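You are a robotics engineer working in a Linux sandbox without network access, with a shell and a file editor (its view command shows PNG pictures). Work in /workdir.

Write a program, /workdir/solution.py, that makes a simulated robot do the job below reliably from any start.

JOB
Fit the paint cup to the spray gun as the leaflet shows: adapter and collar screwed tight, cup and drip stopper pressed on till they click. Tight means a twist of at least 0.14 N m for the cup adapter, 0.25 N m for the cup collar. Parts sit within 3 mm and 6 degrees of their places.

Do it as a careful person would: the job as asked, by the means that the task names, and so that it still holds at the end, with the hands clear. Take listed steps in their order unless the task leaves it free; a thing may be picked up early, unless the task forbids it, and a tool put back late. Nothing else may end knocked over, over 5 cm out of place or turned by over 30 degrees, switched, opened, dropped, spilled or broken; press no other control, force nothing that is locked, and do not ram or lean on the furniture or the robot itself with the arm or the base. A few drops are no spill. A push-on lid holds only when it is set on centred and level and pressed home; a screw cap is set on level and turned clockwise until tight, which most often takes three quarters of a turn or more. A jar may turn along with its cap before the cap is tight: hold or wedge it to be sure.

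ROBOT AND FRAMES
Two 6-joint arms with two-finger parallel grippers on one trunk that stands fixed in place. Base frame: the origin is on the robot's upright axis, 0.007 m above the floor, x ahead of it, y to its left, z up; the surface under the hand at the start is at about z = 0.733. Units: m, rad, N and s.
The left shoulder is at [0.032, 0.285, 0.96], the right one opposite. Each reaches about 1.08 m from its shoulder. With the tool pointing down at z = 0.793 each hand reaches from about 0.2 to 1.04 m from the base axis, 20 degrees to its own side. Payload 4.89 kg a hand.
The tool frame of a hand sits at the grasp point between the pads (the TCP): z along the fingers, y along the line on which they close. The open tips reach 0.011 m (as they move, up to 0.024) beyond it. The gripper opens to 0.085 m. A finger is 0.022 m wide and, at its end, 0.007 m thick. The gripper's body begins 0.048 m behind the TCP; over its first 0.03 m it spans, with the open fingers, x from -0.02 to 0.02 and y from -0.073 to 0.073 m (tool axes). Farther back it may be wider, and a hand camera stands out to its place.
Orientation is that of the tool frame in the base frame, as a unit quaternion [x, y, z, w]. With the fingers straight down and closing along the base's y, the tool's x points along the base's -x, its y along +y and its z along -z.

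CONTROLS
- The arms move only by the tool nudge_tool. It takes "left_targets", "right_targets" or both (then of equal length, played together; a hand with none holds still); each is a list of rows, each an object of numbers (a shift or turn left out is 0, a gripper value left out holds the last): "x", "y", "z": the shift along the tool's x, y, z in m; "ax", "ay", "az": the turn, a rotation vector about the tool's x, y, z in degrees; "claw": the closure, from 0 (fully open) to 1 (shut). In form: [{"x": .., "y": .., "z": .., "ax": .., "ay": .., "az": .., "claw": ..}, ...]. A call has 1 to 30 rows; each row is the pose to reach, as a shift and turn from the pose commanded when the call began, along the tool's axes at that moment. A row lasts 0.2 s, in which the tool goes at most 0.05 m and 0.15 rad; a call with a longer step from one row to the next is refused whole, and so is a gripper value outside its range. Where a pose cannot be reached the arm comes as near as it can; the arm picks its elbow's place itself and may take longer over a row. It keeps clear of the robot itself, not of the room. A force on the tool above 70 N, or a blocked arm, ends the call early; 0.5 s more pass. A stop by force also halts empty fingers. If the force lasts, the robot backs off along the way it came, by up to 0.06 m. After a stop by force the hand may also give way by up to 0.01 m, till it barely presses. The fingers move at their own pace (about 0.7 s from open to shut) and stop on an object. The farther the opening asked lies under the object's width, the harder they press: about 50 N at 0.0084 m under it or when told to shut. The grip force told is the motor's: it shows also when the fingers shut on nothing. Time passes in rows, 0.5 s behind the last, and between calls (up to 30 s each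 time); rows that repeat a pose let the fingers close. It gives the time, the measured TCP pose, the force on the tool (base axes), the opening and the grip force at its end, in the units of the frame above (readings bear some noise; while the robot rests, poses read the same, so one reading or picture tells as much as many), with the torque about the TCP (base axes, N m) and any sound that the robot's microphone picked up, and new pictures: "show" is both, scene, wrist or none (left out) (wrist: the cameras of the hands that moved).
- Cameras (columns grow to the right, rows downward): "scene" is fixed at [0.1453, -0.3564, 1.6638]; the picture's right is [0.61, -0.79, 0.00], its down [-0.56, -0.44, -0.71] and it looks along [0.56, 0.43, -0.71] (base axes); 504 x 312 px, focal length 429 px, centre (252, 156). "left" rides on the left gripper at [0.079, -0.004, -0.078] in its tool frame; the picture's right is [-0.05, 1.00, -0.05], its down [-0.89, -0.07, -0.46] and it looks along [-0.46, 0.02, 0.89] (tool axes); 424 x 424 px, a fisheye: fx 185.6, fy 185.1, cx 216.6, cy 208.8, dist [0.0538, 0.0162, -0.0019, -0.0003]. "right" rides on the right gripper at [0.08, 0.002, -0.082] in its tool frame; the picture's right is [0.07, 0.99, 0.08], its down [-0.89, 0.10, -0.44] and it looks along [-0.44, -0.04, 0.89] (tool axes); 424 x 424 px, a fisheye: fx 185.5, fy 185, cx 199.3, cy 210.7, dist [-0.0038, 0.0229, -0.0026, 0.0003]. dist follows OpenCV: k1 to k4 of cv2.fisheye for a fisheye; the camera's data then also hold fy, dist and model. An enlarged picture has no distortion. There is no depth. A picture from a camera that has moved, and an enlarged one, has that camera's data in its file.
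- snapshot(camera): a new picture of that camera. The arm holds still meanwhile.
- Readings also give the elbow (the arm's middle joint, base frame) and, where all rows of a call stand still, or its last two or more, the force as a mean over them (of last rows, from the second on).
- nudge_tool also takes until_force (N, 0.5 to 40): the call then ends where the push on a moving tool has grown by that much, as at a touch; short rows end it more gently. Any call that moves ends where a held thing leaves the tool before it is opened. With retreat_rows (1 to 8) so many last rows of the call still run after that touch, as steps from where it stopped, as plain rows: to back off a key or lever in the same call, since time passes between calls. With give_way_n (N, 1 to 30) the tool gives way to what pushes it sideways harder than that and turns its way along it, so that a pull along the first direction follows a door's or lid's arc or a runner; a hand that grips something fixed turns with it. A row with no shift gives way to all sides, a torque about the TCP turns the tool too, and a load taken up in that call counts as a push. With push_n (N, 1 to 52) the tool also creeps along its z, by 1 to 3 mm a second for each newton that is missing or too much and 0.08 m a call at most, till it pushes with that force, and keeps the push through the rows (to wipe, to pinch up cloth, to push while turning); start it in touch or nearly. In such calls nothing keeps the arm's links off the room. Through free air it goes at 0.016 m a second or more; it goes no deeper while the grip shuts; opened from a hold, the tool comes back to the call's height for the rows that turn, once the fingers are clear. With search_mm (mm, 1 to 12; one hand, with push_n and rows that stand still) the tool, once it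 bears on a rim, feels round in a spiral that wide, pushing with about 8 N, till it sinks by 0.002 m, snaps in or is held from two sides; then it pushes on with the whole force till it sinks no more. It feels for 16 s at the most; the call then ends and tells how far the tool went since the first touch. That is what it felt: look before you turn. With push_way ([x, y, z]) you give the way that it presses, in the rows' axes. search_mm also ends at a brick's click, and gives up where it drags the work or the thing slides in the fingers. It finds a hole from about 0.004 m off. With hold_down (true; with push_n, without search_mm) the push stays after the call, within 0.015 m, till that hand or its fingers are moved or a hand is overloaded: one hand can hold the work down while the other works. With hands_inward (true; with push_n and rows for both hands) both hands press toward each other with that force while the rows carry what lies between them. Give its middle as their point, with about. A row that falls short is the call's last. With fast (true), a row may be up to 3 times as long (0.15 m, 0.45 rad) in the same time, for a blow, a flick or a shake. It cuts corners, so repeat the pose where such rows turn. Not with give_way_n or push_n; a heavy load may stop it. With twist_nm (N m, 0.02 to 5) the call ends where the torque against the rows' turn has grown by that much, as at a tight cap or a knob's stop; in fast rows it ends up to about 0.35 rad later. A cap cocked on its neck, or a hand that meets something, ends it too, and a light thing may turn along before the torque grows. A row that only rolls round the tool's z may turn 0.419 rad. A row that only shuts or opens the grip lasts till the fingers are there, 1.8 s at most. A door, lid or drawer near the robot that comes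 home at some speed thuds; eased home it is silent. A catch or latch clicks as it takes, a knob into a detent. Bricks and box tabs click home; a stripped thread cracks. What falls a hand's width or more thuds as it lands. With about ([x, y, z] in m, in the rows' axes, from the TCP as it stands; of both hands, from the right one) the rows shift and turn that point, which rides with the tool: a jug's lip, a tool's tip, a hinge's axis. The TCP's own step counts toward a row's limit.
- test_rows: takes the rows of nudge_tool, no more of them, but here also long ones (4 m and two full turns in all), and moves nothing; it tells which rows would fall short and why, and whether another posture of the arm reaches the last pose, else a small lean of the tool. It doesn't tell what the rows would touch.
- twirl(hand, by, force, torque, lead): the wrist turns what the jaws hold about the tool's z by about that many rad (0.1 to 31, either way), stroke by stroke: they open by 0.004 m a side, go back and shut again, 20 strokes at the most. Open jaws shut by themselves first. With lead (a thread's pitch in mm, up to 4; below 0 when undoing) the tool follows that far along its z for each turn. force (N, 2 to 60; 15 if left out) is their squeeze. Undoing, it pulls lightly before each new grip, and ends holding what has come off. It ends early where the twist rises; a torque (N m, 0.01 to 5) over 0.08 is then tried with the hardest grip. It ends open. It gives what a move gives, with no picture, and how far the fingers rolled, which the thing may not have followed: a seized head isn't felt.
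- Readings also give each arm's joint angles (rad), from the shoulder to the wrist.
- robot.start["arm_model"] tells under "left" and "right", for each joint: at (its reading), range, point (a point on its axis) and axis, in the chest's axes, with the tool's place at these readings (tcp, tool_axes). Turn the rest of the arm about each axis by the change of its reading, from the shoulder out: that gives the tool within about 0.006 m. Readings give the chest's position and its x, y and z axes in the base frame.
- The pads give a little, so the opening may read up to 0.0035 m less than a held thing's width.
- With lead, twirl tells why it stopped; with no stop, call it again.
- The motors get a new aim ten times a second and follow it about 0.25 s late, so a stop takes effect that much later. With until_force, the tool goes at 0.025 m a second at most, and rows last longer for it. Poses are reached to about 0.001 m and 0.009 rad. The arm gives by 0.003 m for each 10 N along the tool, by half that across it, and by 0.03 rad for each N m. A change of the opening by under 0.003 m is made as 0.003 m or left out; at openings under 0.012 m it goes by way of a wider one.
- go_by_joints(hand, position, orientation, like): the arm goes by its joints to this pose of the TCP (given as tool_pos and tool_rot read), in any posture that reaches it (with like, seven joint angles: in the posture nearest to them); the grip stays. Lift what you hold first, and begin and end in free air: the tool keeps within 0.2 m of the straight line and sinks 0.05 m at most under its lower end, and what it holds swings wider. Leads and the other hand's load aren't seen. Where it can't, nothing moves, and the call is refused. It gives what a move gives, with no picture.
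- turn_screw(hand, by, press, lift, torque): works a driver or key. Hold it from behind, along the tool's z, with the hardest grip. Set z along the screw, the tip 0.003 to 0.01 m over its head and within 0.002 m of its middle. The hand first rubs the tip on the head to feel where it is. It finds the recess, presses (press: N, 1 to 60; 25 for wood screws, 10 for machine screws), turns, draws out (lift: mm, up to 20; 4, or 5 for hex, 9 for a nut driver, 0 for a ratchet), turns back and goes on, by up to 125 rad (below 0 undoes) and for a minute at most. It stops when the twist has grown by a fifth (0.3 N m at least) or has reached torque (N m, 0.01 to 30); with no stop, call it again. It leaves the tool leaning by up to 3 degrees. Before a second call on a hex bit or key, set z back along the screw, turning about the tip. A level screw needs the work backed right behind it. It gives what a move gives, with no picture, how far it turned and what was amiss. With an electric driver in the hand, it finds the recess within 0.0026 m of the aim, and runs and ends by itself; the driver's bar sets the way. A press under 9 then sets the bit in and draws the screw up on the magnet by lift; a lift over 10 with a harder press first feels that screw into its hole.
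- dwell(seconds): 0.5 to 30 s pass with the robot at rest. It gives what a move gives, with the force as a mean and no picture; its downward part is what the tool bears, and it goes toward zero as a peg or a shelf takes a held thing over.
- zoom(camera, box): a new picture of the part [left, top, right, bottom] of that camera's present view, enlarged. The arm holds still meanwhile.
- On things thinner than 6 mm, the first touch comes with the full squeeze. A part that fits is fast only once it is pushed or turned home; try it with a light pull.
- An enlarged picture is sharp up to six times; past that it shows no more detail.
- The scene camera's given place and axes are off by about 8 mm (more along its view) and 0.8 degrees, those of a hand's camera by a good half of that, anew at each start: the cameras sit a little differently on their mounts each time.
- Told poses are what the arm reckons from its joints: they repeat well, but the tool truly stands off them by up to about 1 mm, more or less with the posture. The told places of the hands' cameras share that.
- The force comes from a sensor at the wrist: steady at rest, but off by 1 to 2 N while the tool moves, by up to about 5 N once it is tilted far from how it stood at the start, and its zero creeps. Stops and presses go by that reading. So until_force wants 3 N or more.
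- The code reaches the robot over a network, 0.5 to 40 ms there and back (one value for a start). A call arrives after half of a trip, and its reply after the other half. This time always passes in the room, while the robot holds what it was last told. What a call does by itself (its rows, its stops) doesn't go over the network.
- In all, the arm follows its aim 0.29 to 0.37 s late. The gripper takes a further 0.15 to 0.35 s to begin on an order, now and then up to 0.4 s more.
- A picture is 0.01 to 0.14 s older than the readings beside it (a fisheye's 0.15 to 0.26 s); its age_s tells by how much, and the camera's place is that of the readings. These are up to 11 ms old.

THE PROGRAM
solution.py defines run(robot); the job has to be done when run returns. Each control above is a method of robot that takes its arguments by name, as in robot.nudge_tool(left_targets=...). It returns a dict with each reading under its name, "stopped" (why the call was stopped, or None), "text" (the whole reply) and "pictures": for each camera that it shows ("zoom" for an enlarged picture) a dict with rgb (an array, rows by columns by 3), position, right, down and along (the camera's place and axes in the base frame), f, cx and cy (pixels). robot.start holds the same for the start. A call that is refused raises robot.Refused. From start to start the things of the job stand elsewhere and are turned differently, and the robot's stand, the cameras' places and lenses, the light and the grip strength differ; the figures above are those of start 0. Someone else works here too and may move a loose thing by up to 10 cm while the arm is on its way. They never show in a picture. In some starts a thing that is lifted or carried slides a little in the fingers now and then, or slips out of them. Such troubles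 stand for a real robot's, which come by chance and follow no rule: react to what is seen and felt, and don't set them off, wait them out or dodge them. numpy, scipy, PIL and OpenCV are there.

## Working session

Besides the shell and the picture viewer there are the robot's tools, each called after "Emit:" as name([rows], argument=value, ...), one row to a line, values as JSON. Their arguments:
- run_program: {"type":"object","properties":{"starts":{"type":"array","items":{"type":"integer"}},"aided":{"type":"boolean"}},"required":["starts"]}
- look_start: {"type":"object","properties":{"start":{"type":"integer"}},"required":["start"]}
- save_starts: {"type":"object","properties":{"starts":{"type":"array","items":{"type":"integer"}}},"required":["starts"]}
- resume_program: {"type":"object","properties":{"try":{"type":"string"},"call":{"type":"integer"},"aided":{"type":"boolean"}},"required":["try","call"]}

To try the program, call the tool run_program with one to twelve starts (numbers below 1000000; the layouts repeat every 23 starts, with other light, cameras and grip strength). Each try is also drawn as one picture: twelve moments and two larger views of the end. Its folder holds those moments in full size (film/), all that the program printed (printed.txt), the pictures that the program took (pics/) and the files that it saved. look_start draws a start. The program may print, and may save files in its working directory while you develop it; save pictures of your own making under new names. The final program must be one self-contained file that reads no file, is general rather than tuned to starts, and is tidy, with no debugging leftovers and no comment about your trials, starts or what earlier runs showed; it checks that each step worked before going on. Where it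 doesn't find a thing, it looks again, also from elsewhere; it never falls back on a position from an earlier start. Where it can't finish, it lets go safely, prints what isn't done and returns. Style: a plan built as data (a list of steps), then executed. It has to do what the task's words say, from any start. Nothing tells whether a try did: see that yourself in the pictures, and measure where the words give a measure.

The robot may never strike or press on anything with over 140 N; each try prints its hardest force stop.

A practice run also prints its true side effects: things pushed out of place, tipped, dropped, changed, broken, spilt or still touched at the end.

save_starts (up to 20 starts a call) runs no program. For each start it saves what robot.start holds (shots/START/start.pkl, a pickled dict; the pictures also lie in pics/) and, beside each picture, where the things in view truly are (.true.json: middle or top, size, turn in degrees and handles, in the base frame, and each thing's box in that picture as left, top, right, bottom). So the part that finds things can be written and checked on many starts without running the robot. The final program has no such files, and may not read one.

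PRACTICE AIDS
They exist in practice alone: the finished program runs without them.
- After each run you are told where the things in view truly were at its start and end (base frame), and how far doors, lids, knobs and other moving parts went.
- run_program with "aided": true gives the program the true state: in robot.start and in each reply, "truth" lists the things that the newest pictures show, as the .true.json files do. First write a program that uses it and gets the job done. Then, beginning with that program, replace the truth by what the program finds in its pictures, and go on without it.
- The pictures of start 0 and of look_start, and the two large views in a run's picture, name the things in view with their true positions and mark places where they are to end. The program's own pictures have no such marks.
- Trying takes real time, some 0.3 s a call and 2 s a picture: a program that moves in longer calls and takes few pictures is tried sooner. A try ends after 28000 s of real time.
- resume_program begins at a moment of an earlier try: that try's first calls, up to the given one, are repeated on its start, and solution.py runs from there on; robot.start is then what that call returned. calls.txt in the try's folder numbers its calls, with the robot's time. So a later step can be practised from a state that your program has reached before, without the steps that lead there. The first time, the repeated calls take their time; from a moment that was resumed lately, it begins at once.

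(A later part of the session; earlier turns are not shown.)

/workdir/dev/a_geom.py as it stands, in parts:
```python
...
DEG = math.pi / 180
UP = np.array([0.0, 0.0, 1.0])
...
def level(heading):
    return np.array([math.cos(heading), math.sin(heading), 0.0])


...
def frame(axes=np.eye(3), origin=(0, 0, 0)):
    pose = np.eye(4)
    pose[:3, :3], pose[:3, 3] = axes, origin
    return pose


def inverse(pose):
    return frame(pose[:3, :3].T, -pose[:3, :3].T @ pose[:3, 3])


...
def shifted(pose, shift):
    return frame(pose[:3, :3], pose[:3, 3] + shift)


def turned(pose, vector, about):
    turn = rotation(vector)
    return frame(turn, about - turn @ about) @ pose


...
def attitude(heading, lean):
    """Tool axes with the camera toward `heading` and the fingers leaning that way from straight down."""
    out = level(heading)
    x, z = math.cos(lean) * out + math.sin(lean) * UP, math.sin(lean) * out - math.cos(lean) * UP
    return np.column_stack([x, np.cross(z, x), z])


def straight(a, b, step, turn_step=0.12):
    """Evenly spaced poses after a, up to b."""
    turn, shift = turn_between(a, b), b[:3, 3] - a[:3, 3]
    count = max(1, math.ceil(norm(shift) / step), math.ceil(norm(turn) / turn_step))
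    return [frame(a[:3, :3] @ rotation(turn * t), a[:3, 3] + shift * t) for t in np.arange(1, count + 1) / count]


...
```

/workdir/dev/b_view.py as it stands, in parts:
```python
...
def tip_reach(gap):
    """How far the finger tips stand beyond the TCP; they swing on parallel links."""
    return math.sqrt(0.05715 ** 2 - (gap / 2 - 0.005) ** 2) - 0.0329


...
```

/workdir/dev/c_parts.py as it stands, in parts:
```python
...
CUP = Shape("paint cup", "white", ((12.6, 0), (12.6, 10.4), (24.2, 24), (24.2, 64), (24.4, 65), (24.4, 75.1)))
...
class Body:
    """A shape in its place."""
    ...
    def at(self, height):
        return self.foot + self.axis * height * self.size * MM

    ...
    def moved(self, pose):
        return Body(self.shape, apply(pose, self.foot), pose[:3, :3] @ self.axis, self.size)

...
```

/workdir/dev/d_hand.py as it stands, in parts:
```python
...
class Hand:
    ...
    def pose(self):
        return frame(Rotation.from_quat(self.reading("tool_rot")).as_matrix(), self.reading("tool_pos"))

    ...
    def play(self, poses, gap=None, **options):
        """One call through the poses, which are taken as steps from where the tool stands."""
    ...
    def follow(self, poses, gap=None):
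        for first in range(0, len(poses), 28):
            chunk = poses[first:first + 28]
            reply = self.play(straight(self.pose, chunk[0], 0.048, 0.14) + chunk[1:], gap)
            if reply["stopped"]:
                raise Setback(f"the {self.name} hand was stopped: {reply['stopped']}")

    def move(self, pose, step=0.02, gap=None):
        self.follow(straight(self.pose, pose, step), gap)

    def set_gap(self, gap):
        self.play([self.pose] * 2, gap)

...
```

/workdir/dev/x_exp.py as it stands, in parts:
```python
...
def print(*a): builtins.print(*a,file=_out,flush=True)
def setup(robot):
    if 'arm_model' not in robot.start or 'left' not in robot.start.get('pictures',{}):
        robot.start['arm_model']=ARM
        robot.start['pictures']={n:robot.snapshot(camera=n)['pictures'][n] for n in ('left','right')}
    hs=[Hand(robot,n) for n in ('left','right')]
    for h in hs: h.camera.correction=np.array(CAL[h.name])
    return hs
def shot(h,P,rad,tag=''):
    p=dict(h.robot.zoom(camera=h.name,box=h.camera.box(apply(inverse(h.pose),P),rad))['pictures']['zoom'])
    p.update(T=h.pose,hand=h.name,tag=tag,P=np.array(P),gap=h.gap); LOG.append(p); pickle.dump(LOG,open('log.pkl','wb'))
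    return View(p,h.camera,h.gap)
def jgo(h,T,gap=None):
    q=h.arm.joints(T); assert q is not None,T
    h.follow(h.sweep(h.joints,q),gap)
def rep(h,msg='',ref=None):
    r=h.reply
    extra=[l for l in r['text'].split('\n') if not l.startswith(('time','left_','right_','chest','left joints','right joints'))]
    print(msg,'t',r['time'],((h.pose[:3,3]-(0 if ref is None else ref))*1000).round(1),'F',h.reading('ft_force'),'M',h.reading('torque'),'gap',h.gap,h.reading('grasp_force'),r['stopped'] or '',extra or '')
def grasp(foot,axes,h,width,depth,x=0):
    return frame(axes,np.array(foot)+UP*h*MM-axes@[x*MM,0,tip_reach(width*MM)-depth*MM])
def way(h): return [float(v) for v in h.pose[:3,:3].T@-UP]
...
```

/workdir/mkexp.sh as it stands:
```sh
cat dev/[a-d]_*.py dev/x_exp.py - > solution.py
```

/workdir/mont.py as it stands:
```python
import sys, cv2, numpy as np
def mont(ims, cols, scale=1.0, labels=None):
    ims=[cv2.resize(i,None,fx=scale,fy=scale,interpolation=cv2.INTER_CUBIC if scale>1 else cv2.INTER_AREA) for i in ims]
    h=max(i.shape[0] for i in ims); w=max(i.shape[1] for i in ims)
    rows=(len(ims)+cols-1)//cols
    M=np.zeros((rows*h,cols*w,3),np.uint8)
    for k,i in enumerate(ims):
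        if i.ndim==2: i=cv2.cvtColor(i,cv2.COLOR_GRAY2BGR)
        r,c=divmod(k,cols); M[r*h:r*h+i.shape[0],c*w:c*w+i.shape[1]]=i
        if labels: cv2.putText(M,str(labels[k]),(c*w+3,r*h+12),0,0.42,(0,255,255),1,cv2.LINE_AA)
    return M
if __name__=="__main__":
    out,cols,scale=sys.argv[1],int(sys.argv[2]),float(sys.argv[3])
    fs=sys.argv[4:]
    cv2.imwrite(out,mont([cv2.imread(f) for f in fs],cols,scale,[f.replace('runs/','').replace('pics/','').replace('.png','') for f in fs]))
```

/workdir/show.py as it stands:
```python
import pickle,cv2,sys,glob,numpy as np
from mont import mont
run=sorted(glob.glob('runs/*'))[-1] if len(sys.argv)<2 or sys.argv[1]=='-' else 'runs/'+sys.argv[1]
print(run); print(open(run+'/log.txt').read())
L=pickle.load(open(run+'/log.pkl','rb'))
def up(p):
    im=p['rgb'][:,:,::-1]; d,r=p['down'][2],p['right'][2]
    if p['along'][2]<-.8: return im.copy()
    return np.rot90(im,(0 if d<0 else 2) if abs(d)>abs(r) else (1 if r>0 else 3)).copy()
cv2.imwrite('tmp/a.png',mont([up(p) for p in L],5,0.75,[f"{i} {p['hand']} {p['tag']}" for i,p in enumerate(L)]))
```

View /workdir/tmp/a.png

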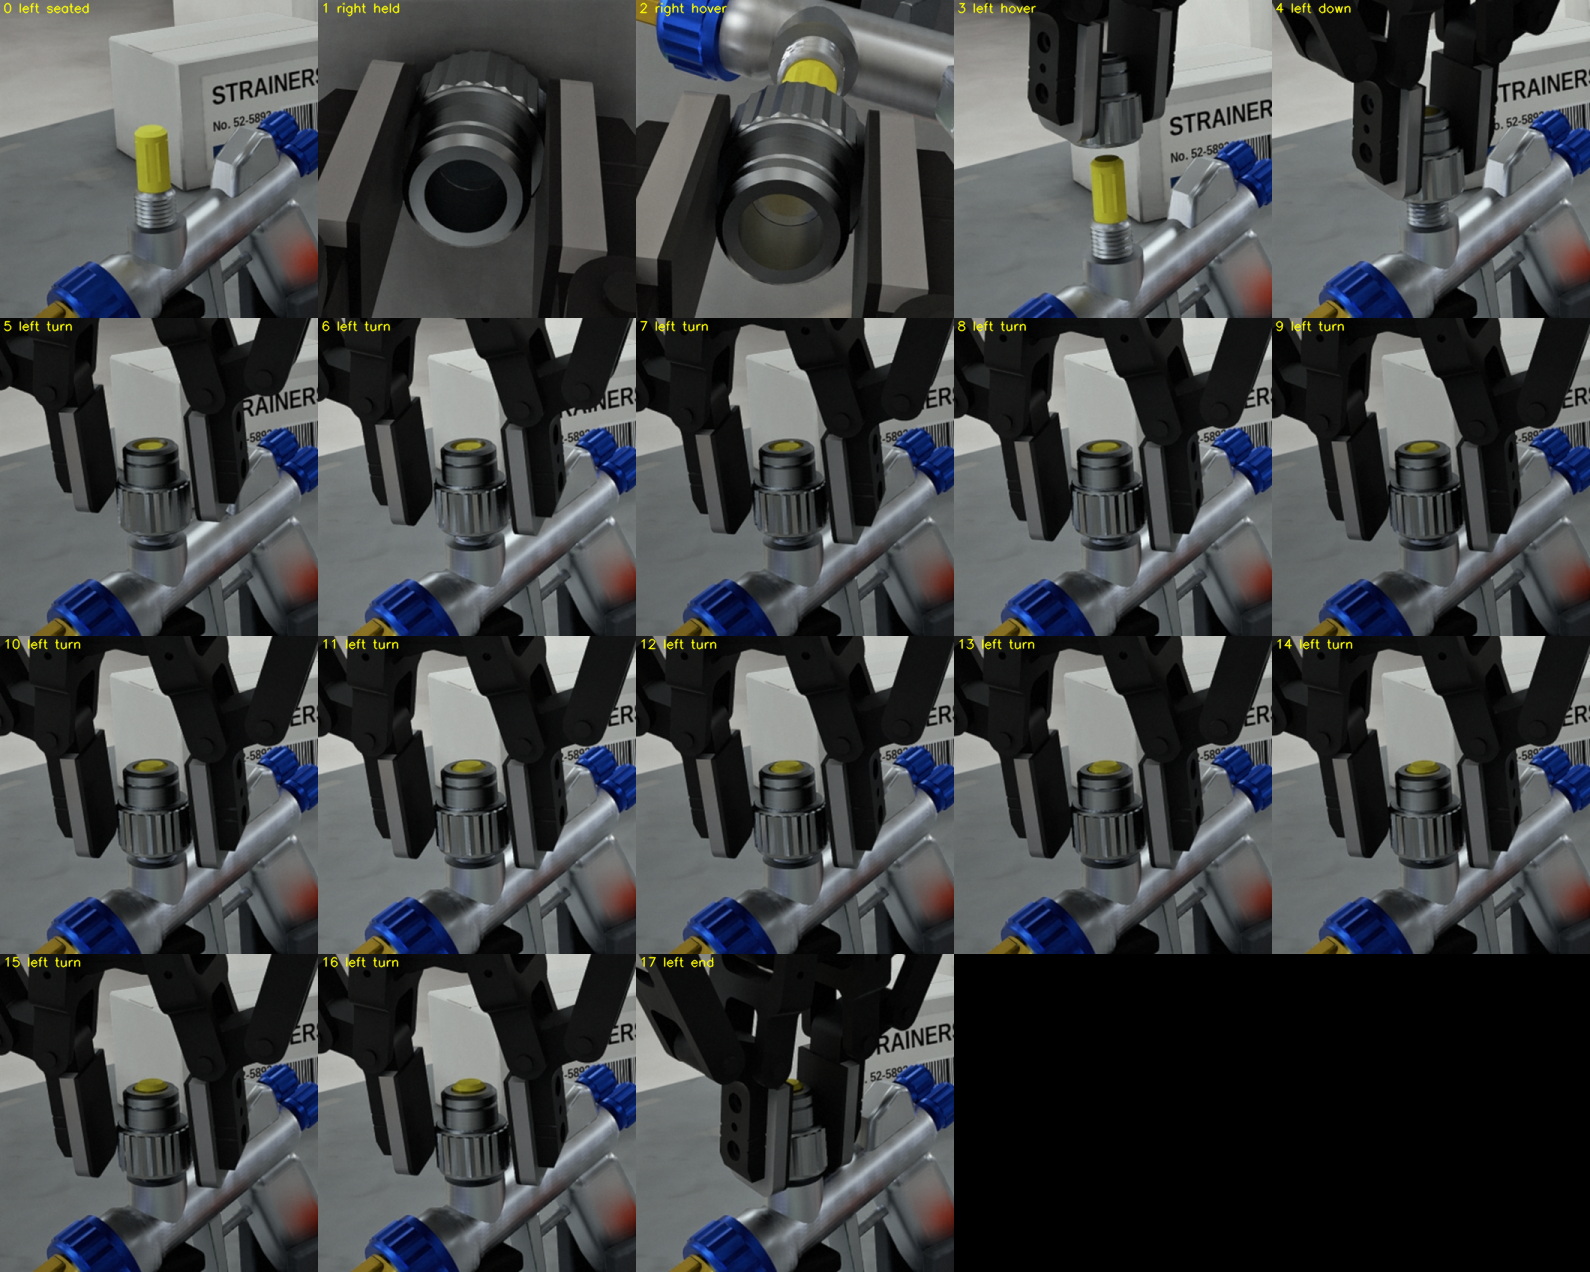

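```bash
cd /workdir; sh mkexp.sh <<'EOF'
def run(robot):
    L,R=setup(robot)
    P=grasp(IN-UP*.0105,attitude(10*DEG,15*DEG),11,23,5); ref=P[:3,3]
    R.set_gap(.034); rep(R,'open',ref)
    R.move(P); rep(R,'at',ref); R.move(P); rep(R,'at',ref)
    R.set_gap(.012); rep(R,'grip',ref); shot(L,IN+UP*.01,.02,'grip')
    R.play([R.pose]*8,push_n=15,push_way=way(R)); rep(R,'push',ref); shot(L,IN+UP*.01,.02,'push')
    R.play([R.pose]*2); rep(R,'still',ref)
    R.set_gap(.034); rep(R,'open',ref); shot(L,IN+UP*.01,.02,'open')
    R.move(shifted(R.pose,[.001,0,0])); rep(R,'dx',ref)
    R.move(P); rep(R,'at',ref); R.move(P); rep(R,'at',ref)
    for k in range(2):
        R.follow([turned(P,-UP*6*DEG*i,IN) for i in range(1,11)]); rep(R,'free fwd',ref)
        R.follow([turned(P,-UP*6*DEG*i,IN) for i in range(9,-1,-1)]); rep(R,'free back',ref)
    R.set_gap(.012); rep(R,'grip',ref)
    R.move(shifted(R.pose,-UP*.003)); rep(R,'3 down',ref); R.move(shifted(R.pose,UP*.003)); rep(R,'3 up',ref)
    for k in range(8):
        rows=[turned(R.pose,-UP*4*DEG*i,IN) for i in range(1,16)]
        R.play(rows,twist_nm=0.15); rep(R,'turn %.1f'%(math.atan2(R.pose[1,0],R.pose[0,0])/DEG),ref)
        if R.reply['stopped']: break
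        R.set_gap(.034); rep(R,'open',ref)
        R.follow([turned(P,-UP*6*DEG*i,IN) for i in range(9,-1,-1)]); R.set_gap(.012); rep(R,'grip',ref)
    shot(L,IN+UP*.01,.02,'end')
    for k in range(14):
        R.play([turned(R.pose,-UP*2*DEG,IN)]*3); rep(R,'more %.1f'%(math.atan2(R.pose[1,0],R.pose[0,0])/DEG),ref)
    shot(L,IN+UP*.01,.02,'end')
EOF
```

```text
(no output)
```

Emit:
resume_program(try="008_start0", call=80, aided=true)

```text
start 0: the program ran to its end; ended at 246 s after 70 calls; force stops 0; side effects: cup adapter is still touched; picture: runs/009_start0/film.png
truly, at the start (base frame, m): inlet strainer middle [0.605, 0.255, 0.748], turned -6.0 degrees; cup sieve middle [0.733, 0.122, 0.744], turned -141.0 degrees; cup lid middle [0.627, 0.064, 0.748], turned 128.0 degrees; cup adapter middle [0.804, -0.157, 0.746], turned 171.0 degrees; paint cup middle [0.719, -0.166, 0.757], turned -2.0 degrees; cup collar middle [0.88, -0.342, 0.745], turned -22.0 degrees; drip stopper middle [0.713, -0.038, 0.74], turned -125.0 degrees; cup holder middle [0.766, 0.301, 0.741], turned -49.0 degrees
truly, at the end (base frame, m): inlet strainer middle [0.852, 0.037, 0.867], turned -5.0 degrees; cup sieve middle [0.733, 0.122, 0.744], turned -141.0 degrees; cup lid middle [0.627, 0.064, 0.748], turned 128.0 degrees; cup adapter middle [0.853, 0.037, 0.867], turned 57.0 degrees; paint cup middle [0.719, -0.166, 0.757], turned -2.0 degrees; cup collar middle [0.88, -0.342, 0.745], turned -22.0 degrees; drip stopper middle [0.713, -0.038, 0.74], turned -125.0 degrees; cup holder middle [0.766, 0.301, 0.741], turned -49.0 degrees; leaflet middle [1.096, 0.294, 0.859], turned -104.0 degrees; supply box middle [1.183, -0.225, 0.78],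 turned -95.0 degrees
```

```bash
cd /workdir; python3 show.py | cut -c1-330; tail -3 runs/008_start0/calls.txt
```

```text
runs/009_start0
open t 123.2 [ 2.5  3.7 -6.3] F [-0.9 -0.8 -0.3] M [ 0.09 -0.14  0.03] gap 0.0338 0.0  
at t 125.7 [ 0.5  0.6 -1.9] F [ 0.  -0.1 -1. ] M [ 0.01 -0.08  0.  ] gap 0.0338 0.0  
at t 126.5 [-0.3  0.  -0.9] F [-0.6 -0.2 -0.8] M [ 0.04 -0.15 -0.01] gap 0.0338 0.1  
grip t 128.0 [-0.3 -0.2 -1. ] F [-0.8 -0.9 -0.8] M [ 0.   -0.17 -0.03] gap 0.022 45.3  
push t 130.2 [-0.4 -0.1 -1.1] F [-3.7 -2.4 14.9] M [ 0.03 -0.2  -0.06] gap 0.022 45.5  
still t 131.3 [-0.4 -0.1 -1.1] F [-3.9 -2.4 14.6] M [ 0.04 -0.23 -0.05] gap 0.022 45.8  
open t 132.9 [-0.4 -0.2 -1.1] F [-1.2  0.1 -0.5] M [-0.02 -0.21 -0.03] gap 0.0346 0.1  
dx t 133.9 [ 0.6  0.2 -6. ] F [0.  1.6 8.3] M [-0.17 -0.17  0.02] gap 0.0346 0.0  
at t 134.7 [ 0.  -0.2 -6. ] F [0.2 2.5 0. ] M [ 0.03 -0.14  0.03] gap 0.0338 0.0  
at t 135.6 [ 0.6 -0.8  0.4] F [-0.9 -0.9 -1.6] M [ 0.1  -0.19  0.  ] gap 0.0346 0.1  
free fwd t 138.3 [0.8 4.8 0.3] F [-0.5 -1.5 -0.9] M [ 0.19 -0.12  0.06] gap 0.0346 0.0  
free back t 140.9 [ 0.2  0.1 -0.3] F [-0.6 -0.2 -0.5] M [ 0.01 -0.13  0.01] gap 0.0346 0.0  
free fwd t 143.6 [ 0.9  4.4 -0.5] F [-1.3 -0.3 -0.4] M [ 0.04 -0.19  0.06] gap 0.0346 0.1  
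free back t 146.2 [1.5 0.1 0.7] F [-0.7 -0.3 -0.5] M [ 0.03 -0.14  0.02] gap 0.0346 0.0  
grip t 147.8 [1.6 0.1 0.7] F [-0.7 -0.5 -0.2] M [ 0.04 -0.14  0.02] gap 0.022 44.6  
3 down t 148.7 [1.5 0.  0.7] F [-1.4 -0.6  4.5] M [ 0.   -0.1   0.03] gap 0.022 45.0  
3 up t 149.5 [1.5 0.  0.7] F [-0.9 -0.2 -0.2] M [ 0.02 -0.2   0.02] gap 0.022 45.0  
turn -50.1 t 153.2 [2.5 3.5 0.8] F [ 5.8  2.9 -1.4] M [ 0.03 -0.08  0.07] gap 0.022 44.7  
open t 154.8 [2.5 3.6 0.8] F [-0.6 -0.2 -1.1] M [-0.03 -0.15  0.02] gap 0.0346 0.1  
grip t 158.9 [-0.7 -0.3 -0.1] F [-0.8 -0.6 -0.6] M [ 0.02 -0.19  0.  ] gap 0.022 44.8  
turn -49.9 t 162.5 [ 1.2  5.1 -0.3] F [ 0.2  0.  -0.2] M [ 0.1 -0.2  0.1] gap 0.022 44.6  
open t 164.2 [ 1.2  5.1 -0.3] F [-1.  -0.9 -0.3] M [ 0.11 -0.16  0.06] gap 0.0346 0.0  
grip t 168.4 [ 0.3 -0.4  0.6] F [-0.2  0.1 -0.4] M [ 0.1  -0.06  0.01] gap 0.022 44.5  
turn -50.2 t 172.9 [1.8 4.3 0.5] F [ 6.1  2.9 -1. ] M [ 0.06 -0.08  0.12] gap 0.022 44.4  
open t 174.7 [1.8 4.4 0.5] F [-0.9 -0.9 -1.2] M [ 0.09 -0.18  0.07] gap 0.0346 0.0  
grip t 178.8 [-0.5 -0.4  0.2] F [-1.7  1.  -0.1] M [ 0.07 -0.26  0.  ] gap 0.022 44.6  
turn -49.9 t 182.5 [ 1.5  5.1 -0.1] F [-0.5 -0.8 -0.3] M [ 0.14 -0.2   0.1 ] gap 0.022 44.7  
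open t 183.9 [ 1.4  5.1 -0.1] F [-1.3 -1.2 -0.1] M [ 0.14 -0.19  0.08] gap 0.0346 0.1  
grip t 188.2 [-0.1  0.  -0.3] F [-0.7 -1.  -1. ] M [ 0.12 -0.18  0.03] gap 0.022 45.2  
turn -50.1 t 191.8 [ 1.6  4.5 -0.5] F [ 0.5 -0.5 -0.7] M [ 0.18 -0.18  0.09] gap 0.022 44.8  
open t 193.4 [ 1.6  4.5 -0.4] F [-0.9 -1.4 -0.8] M [ 0.17 -0.16  0.06] gap 0.0346 0.2  
grip t 197.7 [ 0.2 -0.4  0.6] F [-1.6 -0.3 -0.7] M [ 0.07 -0.28  0.  ] gap 0.022 44.3  
turn -50.2 t 201.4 [1.8 4.6 0.4] F [ 6.2  3.3 -0.9] M [ 0.11 -0.01  0.06] gap 0.022 44.6  
open t 203.2 [1.8 4.7 0.3] F [ 0.  -0.9 -0.8] M [ 0.1  -0.04  0.  ] gap 0.0346 0.0  
grip t 207.5 [-0.3 -0.5  0.5] F [-0.1 -0.9 -1.2] M [ 0.02 -0.09 -0.01] gap 0.022 44.3  
turn -49.9 t 212.7 [1.3 4.8 0.3] F [ 5.9  2.1 -0.2] M [ 0.19 -0.03  0.12] gap 0.022 44.6  
open t 214.6 [1.3 4.9 0.3] F [-0.5 -1.6 -0.3] M [ 0.19 -0.11  0.05] gap 0.0346 0.1  
grip t 218.9 [-0.4 -0.3 -0.2] F [-1.  -1.9 -1.9] M [ 0.07 -0.23  0.01] gap 0.022 44.9  
turn -50.0 t 222.9 [ 1.4  5.  -0.5] F [ 1.  -0.6 -0.4] M [ 0.2  -0.19  0.1 ] gap 0.022 44.8  
open t 224.5 [ 1.3  5.  -0.4] F [-0.3 -1.4 -0.5] M [ 0.18 -0.08  0.05] gap 0.0346 0.0  
grip t 228.8 [-0.1 -0.4  0.4] F [-1.9 -0.8 -0.6] M [ 0.24 -0.3   0.04] gap 0.022 45.5  
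more 8.1 t 230.1 [-0.2 -0.2  0.4] F [-1.3  0.  -0.6] M [ 0.12 -0.22  0.03] gap 0.022 45.0  
more 6.2 t 231.3 [-0.2 -0.1  0.4] F [-1.1  0.4 -0.6] M [ 0.04 -0.23  0.01] gap 0.022 44.3  
more 4.1 t 232.6 [-0.2  0.1  0.4] F [-1.4 -0.6 -0.7] M [ 0.13 -0.28  0.04] gap 0.022 44.5  
more 2.1 t 233.8 [0.  0.5 0.3] F [-0.4  0.1 -0.9] M [ 0.05 -0.14  0.02] gap 0.022 45.5  
more 0.1 t 235.0 [0.  0.7 0.2] F [-1.   0.3 -0.9] M [ 0.05 -0.22  0.02] gap 0.022 44.7  
more -2.1 t 236.3 [0.  0.9 0.2] F [-0.6 -0.2  0. ] M [ 0.05 -0.16  0.03] gap 0.022 45.2  
more -3.7 t 237.5 [0.  1.  0.2] F [-0.7 -1.1 -0.7] M [ 0.17 -0.16  0.06] gap 0.022 44.7  
more -5.9 t 238.7 [0.1 1.2 0.1] F [-1.2 -1.  -1.2] M [ 0.14 -0.22  0.07] gap 0.022 44.6  
more -8.0 t 240.0 [0.1 1.4 0.1] F [-0.7 -0.1 -0.9] M [ 0.06 -0.18  0.04] gap 0.022 44.9  
more -10.1 t 241.2 [0.2 1.6 0.1] F [-0.5 -0.2 -1.6] M [ 0.07 -0.18  0.05] gap 0.022 44.7  
more -11.8 t 242.4 [0.2 1.7 0.2] F [ 0.  -0.2 -1. ] M [ 0.1  -0.08  0.04] gap 0.022 45.0  
more -13.8 t 243.7 [0.2 1.8 0.2] F [-0.1 -0.2 -1.2] M [ 0.1  -0.11  0.05] gap 0.022 45.3  
more -16.0 t 244.9 [0.3 2.1 0.2] F [ 1.2 -2.7 -0.8] M [ 0.1  -0.15  0.05] gap 0.022 44.8  
more -18.1 t 246.2 [0.4 2.2 0.2] F [ 1.5 -2.4 -1.1] M [ 0.04 -0.19  0.05] gap 0.022 44.6  

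111 180.6 s nudge_tool
112 182.2 s nudge_tool
113 182.2 s zoom
```

View /workdir/tmp/a.png

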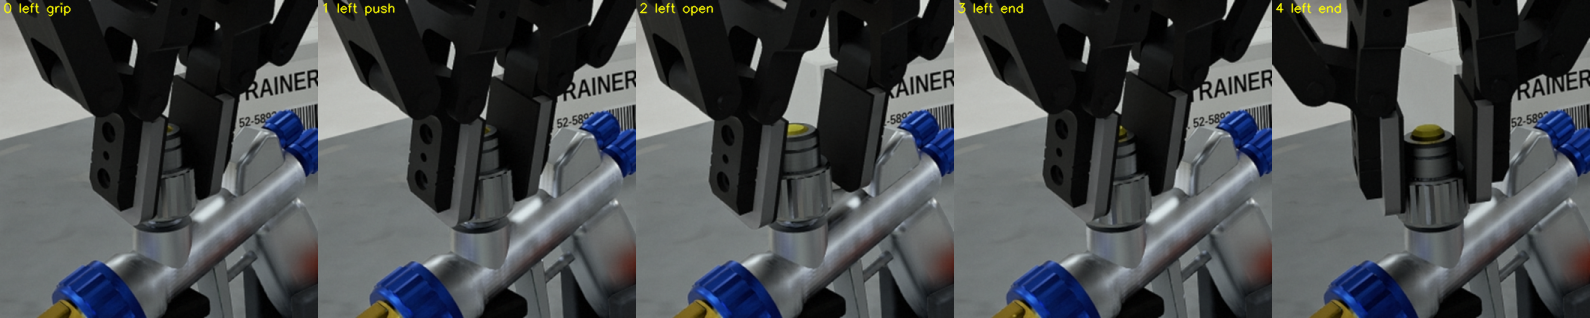

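```bash
cd /workdir; tail -1 runs/009_start0/calls.txt; sh mkexp.sh <<'EOF'
def run(robot):
    L,R=setup(robot)
    P=grasp(IN-UP*.0105,attitude(10*DEG,15*DEG),11,23,5); ref=P[:3,3]
    hd=lambda: math.atan2(R.pose[1,0],R.pose[0,0])/DEG
    R.set_gap(.034); R.move(P); R.set_gap(.012); rep(R,'grip',ref)
    for k in range(12):
        rows=[turned(R.pose,-UP*4*DEG*i,IN) for i in range(1,16)]
        R.play(rows,twist_nm=0.12); rep(R,'turn %.1f'%hd(),ref)
        if R.reply['stopped']: break
        R.set_gap(.034)
        R.follow([turned(P,-UP*6*DEG*i,IN) for i in range(9,-1,-1)]); R.set_gap(.012)
    shot(L,IN+UP*.01,.02,'end')
    R.set_gap(.034); rep(R,'open',ref); R.move(P); R.move(P); rep(R,'open',ref); R.set_gap(.012); rep(R,'grip',ref)
    for k in range(25):
        R.play([turned(R.pose,-UP*3*DEG,IN)]*4); rep(R,'more %.1f'%hd(),ref)
    shot(L,IN+UP*.01,.02,'end')
EOF
```

```text
150 246.2 s zoom
```

Emit:
resume_program(try="009_start0", call=150, aided=true)

```text
start 0: the program ran to its end; ended at 361 s after 65 calls; force stops 0; side effects: cup adapter is still touched; picture: runs/010_start0/film.png
truly, at the start (base frame, m): inlet strainer middle [0.605, 0.255, 0.748], turned -6.0 degrees; cup sieve middle [0.733, 0.122, 0.744], turned -141.0 degrees; cup lid middle [0.627, 0.064, 0.748], turned 128.0 degrees; cup adapter middle [0.804, -0.157, 0.746], turned 171.0 degrees; paint cup middle [0.719, -0.166, 0.757], turned -2.0 degrees; cup collar middle [0.88, -0.342, 0.745], turned -22.0 degrees; drip stopper middle [0.713, -0.038, 0.74], turned -125.0 degrees; cup holder middle [0.766, 0.301, 0.741], turned -49.0 degrees
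truly, at the end (base frame, m): inlet strainer middle [0.852, 0.037, 0.867], turned -5.0 degrees; cup sieve middle [0.733, 0.122, 0.744], turned -141.0 degrees; cup lid middle [0.627, 0.064, 0.748], turned 128.0 degrees; cup adapter middle [0.853, 0.037, 0.865], turned -45.0 degrees; paint cup middle [0.719, -0.166, 0.757], turned -2.0 degrees; cup collar middle [0.88, -0.342, 0.745], turned -22.0 degrees; drip stopper middle [0.713, -0.038, 0.74], turned -125.0 degrees; cup holder middle [0.766, 0.301, 0.741], turned -49.0 degrees; leaflet middle [1.096, 0.294, 0.859], turned -104.0 degrees; supply box middle [1.183, -0.225, 0.78], turned -95.0 degrees
```

```bash
cd /workdir; python3 show.py | cut -c1-330
```

```text
runs/010_start0
grip t 250.9 [-0.2  0.   0.3] F [-0.7 -3.2 -0.8] M [ 0.1  -0.2   0.02] gap 0.022 44.8  
turn -49.9 t 254.6 [2.  4.7 0.3] F [ 0.1 -1.1 -0.9] M [ 0.18 -0.22  0.1 ] gap 0.022 44.5  
turn -49.9 t 264.5 [1.6 4.6 0.2] F [1.1 0.2 0. ] M [ 0.1  -0.09  0.07] gap 0.022 44.2  
turn -49.9 t 273.9 [1.6 4.7 0.1] F [ 1.4 -0.7 -0.3] M [ 0.18 -0.1   0.08] gap 0.022 45.0  
turn -49.6 t 283.0 [ 1.5  4.6 -0.2] F [ 2.9 -3.8 -0.6] M [ 0.18 -0.11  0.06] gap 0.022 44.9  
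turn -50.2 t 292.4 [ 1.8  4.9 -0.5] F [ 2.1 -4.2 -1. ] M [ 0.11 -0.26  0.1 ] gap 0.022 44.6  
turn -49.9 t 302.8 [1.4 5.  0.7] F [ 0.9 -0.7 -0.4] M [ 0.13 -0.11  0.06] gap 0.022 45.2  
turn -50.1 t 312.1 [1.8 4.8 0.1] F [ 3.1 -4.3 -1.1] M [ 0.27 -0.12  0.06] gap 0.022 44.4  
turn -12.8 t 320.7 [-0.3  2.1 -0.1] F [-0.4 -3.   0.2] M [ 0.2  -0.2  -0.08] gap 0.022 44.7 stopped in row 7 (right hand): the torque grew by the amount asked; the commanded pose is now the measured one ['stopped in row 7 (right hand): the torque grew by the amount asked; the commanded pose is now the measured one']
open t 322.1 [-0.3  2.  -0.1] F [-1.2 -1.3 -0.3] M [ 0.19 -0.21  0.04] gap 0.0346 0.2  
open t 324.4 [-0.5 -0.4 -0.1] F [-0.4 -0.5 -1.1] M [ 0.07 -0.11  0.01] gap 0.0346 0.0  
grip t 326.0 [-0.6 -0.3 -0.1] F [-0.5  0.1 -0.9] M [ 0.04 -0.11  0.01] gap 0.0223 46.3  
more 7.5 t 327.5 [-0.6  0.  -0.1] F [-0.1 -0.3 -0.5] M [ 0.14 -0.05  0.18] gap 0.0223 46.1  
more 4.5 t 328.9 [-0.5  0.3 -0.2] F [-0.6 -0.5 -0.6] M [ 0.14 -0.1   0.22] gap 0.0223 45.7  
more 1.8 t 330.4 [-0.5  0.6 -0.2] F [-0.8 -0.9 -0.8] M [ 0.16 -0.17  0.26] gap 0.0223 45.9  
more -1.5 t 331.8 [-0.7  0.8 -0.1] F [-0.3 -0.9 -0.7] M [ 0.18 -0.09  0.27] gap 0.0223 46.2  
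more -4.2 t 333.2 [-0.7  1.1 -0.2] F [-0.5 -1.  -0.7] M [ 0.16 -0.12  0.25] gap 0.0223 46.2  
more -7.1 t 334.7 [-0.7  1.3 -0.2] F [-0.8 -1.2 -0.3] M [ 0.24 -0.14  0.3 ] gap 0.0223 45.9  
more -10.3 t 336.1 [-0.4  1.9 -0.3] F [ 0.  -0.6 -1.3] M [ 0.08 -0.17  0.34] gap 0.0227 46.1  
more -13.4 t 337.5 [-0.4  2.2 -0.3] F [-0.6 -1.2 -0.9] M [ 0.2  -0.14  0.29] gap 0.0227 46.8  
more -16.3 t 339.0 [-0.1  2.2 -0.3] F [-1.1 -0.9 -0.6] M [ 0.23 -0.22  0.26] gap 0.0227 47.3  
more -19.4 t 340.4 [ 0.1  2.4 -0.3] F [ 0.  -1.  -1.5] M [ 0.17 -0.16  0.23] gap 0.0227 46.5  
more -22.7 t 341.9 [ 0.1  2.7 -0.3] F [-1.2  0.  -1.3] M [ 0.1  -0.18  0.12] gap 0.0223 45.8  
more -25.7 t 343.3 [0.3 3.  0.1] F [-1.1 -0.9 -0.7] M [ 0.22 -0.3   0.09] gap 0.0223 45.0  
more -28.6 t 344.7 [0.4 3.3 0.1] F [-0.8 -1.5 -0.7] M [ 0.25 -0.25  0.24] gap 0.022 44.9  
more -31.2 t 346.2 [0.5 3.5 0.1] F [-1.5 -0.9 -1.1] M [ 0.07 -0.26  0.37] gap 0.022 44.8  
more -34.2 t 347.6 [ 0.7  3.7 -0. ] F [-0.9 -1.  -0.6] M [ 0.1  -0.16  0.39] gap 0.0223 44.8  
more -37.2 t 349.1 [ 0.9  4.  -0. ] F [-0.4 -1.4 -1.5] M [ 0.14 -0.13  0.43] gap 0.0223 45.5  
more -40.2 t 350.5 [ 1.2  4.1 -0. ] F [-0.6 -1.8 -1.5] M [ 0.16 -0.16  0.38] gap 0.0227 46.1  
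more -43.4 t 351.9 [ 1.3  4.5 -0. ] F [-1.7 -1.2 -0.6] M [ 0.17 -0.22  0.33] gap 0.0227 46.5  
more -46.2 t 353.4 [ 1.5  4.7 -0. ] F [-0.7 -1.3 -0.4] M [ 0.12 -0.12  0.23] gap 0.0227 46.8  
more -49.3 t 354.8 [ 1.7  4.9 -0. ] F [-1.  -1.7 -0.9] M [ 0.21 -0.18  0.23] gap 0.0227 46.3  
more -52.4 t 356.2 [ 1.9  4.9 -0. ] F [-1.  -1.8 -1.4] M [ 0.24 -0.16  0.14] gap 0.0223 45.9  
more -55.8 t 357.7 [2.1 5.  0.1] F [-1.3 -0.8 -0.4] M [ 0.08 -0.2   0.07] gap 0.0223 44.7  
more -58.2 t 359.1 [ 1.9  5.3 -0. ] F [ 6.3  3.8 -0.9] M [ 0.14 -0.19  0.21] gap 0.022 45.0  
more -60.8 t 360.6 [ 1.7  5.8 -0.2] F [11.   7.8 -0.7] M [ 0.23 -0.31  0.37] gap 0.022 44.5  
more -60.8 t 361.4 [ 1.7  5.8 -0.2] F [10.3  7.4 -1.1] M [ 0.23 -0.34  0.37] gap 0.022 44.4  ['right hand out of reach, approached as far as the arm can: row 1 (row 1: joint 3 at its end (1 is at the shoulder); short by 0.002 m and 0.052 rad)']
```

```bash
cd /workdir; tail -1 runs/010_start0/calls.txt; sh mkexp.sh <<'EOF'
def run(robot):
    L,R=setup(robot)
    R.set_gap(.04); R.move(shifted(R.pose,[-.02,0,.0])@frame(origin=[0,0,-.05]) if 0 else R.pose@frame(origin=[0,0,-.05]))
    shot(L,IN+UP*.005,.02,'adapter')
    ax=level(-1.6*DEG); cup=Body(CUP,np.array([.7188,-.1663,Z+.0243])-ax*.0375,ax,1)
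    A=attitude(-1.6*DEG,-15*DEG); G=frame(A,cup.at(48)-A@[0,0,tip_reach(.048)-.012])
    jgo(R,shifted(R.pose,[-.08,-.05,.08]))
    jgo(R,shifted(G,UP*.2),0.075); R.move(shifted(G,UP*.06)); R.move(G,.01); rep(R,'at',G[:3,3])
    R.set_gap(0.04); rep(R,'grip',G[:3,3]); shot(R,cup.middle,.05,'held')
    held=cup.moved(inverse(R.pose))
    R.move(shifted(G,UP*.2)); rep(R,'lift',G[:3,3])
    A=attitude(10*DEG,75*DEG); seat=IN+UP*.0028; P=frame(A,seat-A@held.foot); ref=P[:3,3]; print(A@held.axis)
    jgo(R,shifted(P,[-.05,0,.06])); shot(R,held.moved(R.pose).middle,.05,'held'); R.move(shifted(P,UP*.06)); R.move(shifted(P,UP*.022),.01); R.move(shifted(P,UP*.02)); rep(R,'hover',ref)
    shot(L,IN+UP*.04,.05,'hover'); shot(L,IN+UP*.02,.02,'hover')
    R.play(straight(R.pose,shifted(P,-UP*.004),.001),until_force=5); rep(R,'down',ref)
    shot(L,IN+UP*.01,.02,'down')
    for f in (10,15,20,25,30,35,40):
        R.play([R.pose]*5,push_n=f,push_way=way(R)); rep(R,'push %d'%f,ref); print(held.moved(R.pose).axis)
        if 'click' in R.reply['text']: break
    print({k:v for k,v in R.reply.items() if k not in ('truth','text') and k[:4] not in ('left','righ')})
    shot(L,IN+UP*.01,.02,'pushed')
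    R.move(shifted(R.pose,UP*.0003*f)); rep(R,'unload',ref)
    for k in range(8):
        R.play([turned(R.pose,-UP*2*DEG,IN)]*4); rep(R,'twist',ref)
    R.set_gap(.075); R.move(R.pose@frame(origin=[0,0,-.07])); shot(L,IN+UP*.04,.05,'end'); shot(R,IN+UP*.04,.05,'end')
EOF
```

```text
215 361.4 s zoom
```

Emit:
resume_program(try="010_start0", call=193, aided=true)

```text
start 0: the program crashed; ended at 346 s after 12 calls; force stops 0; side effects: cup body is still touched; picture: runs/011_start0/film.png
truly, at the start (base frame, m): inlet strainer middle [0.605, 0.255, 0.748], turned -6.0 degrees; cup sieve middle [0.733, 0.122, 0.744], turned -141.0 degrees; cup lid middle [0.627, 0.064, 0.748], turned 128.0 degrees; cup adapter middle [0.804, -0.157, 0.746], turned 171.0 degrees; paint cup middle [0.719, -0.166, 0.757], turned -2.0 degrees; cup collar middle [0.88, -0.342, 0.745], turned -22.0 degrees; drip stopper middle [0.713, -0.038, 0.74], turned -125.0 degrees; cup holder middle [0.766, 0.301, 0.741], turned -49.0 degrees
truly, at the end (base frame, m): inlet strainer middle [0.852, 0.037, 0.867], turned -5.0 degrees; cup sieve middle [0.733, 0.122, 0.744], turned -141.0 degrees; cup lid middle [0.627, 0.064, 0.748], turned 128.0 degrees; cup adapter middle [0.853, 0.037, 0.865], turned -38.0 degrees; paint cup middle [0.719, -0.165, 0.957], turned 141.0 degrees; cup collar middle [0.88, -0.342, 0.745], turned -22.0 degrees; drip stopper middle [0.713, -0.038, 0.74], turned -125.0 degrees; cup holder middle [0.766, 0.301, 0.741], turned -49.0 degrees
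Traceback (most recent call last):
  File "solution.py", line 711, in run
    jgo(R,shifted(P,[-.05,0,.06])); shot(R,held.moved(R.pose).middle,.05,'held'); R.move(shifted(P,UP*.06)); R.move(shifted(P,UP*.022),.01); R.move(shifted(P,UP*.02)); rep(R,'hover',ref)
    ~~~^^^^^^^^^^^^^^^^^^^^^^^^^^^
  File "solution.py", line 687, in jgo
    q=h.arm.joints(T); assert q is not None,T
                              ^^^^^^^^^^^^^
AssertionError: [[ 0.2549  0.1736  0.9513  0.7933]
 [ 0.0449 -0.9848  0.1677  0.0346]
 [ 0.9659  0.     -0.2588  0.9768]
 [ 0.      0.      0.      1.    ]]
```

```bash
cd /workdir; python3 show.py | cut -c1-330
```

```text
runs/011_start0
at t 341.5 [-0.5 -0.2  0.3] F [-0.4 -1.7 -1. ] M [ 0.22 -0.02 -0.03] gap 0.0756 0.2  
grip t 343.8 [-0.3 -0.4  0.4] F [-0.6 -1.7 -0.8] M [ 0.23 -0.02 -0.05] gap 0.0479 38.9  
lift t 346.4 [ -0.3   0.2 200. ] F [-1.2 -1.1 -1.1] M [ 0.12 -0.13 -0.01] gap 0.0479 39.1  
[-0.0044 -0.0042  1.    ]
```

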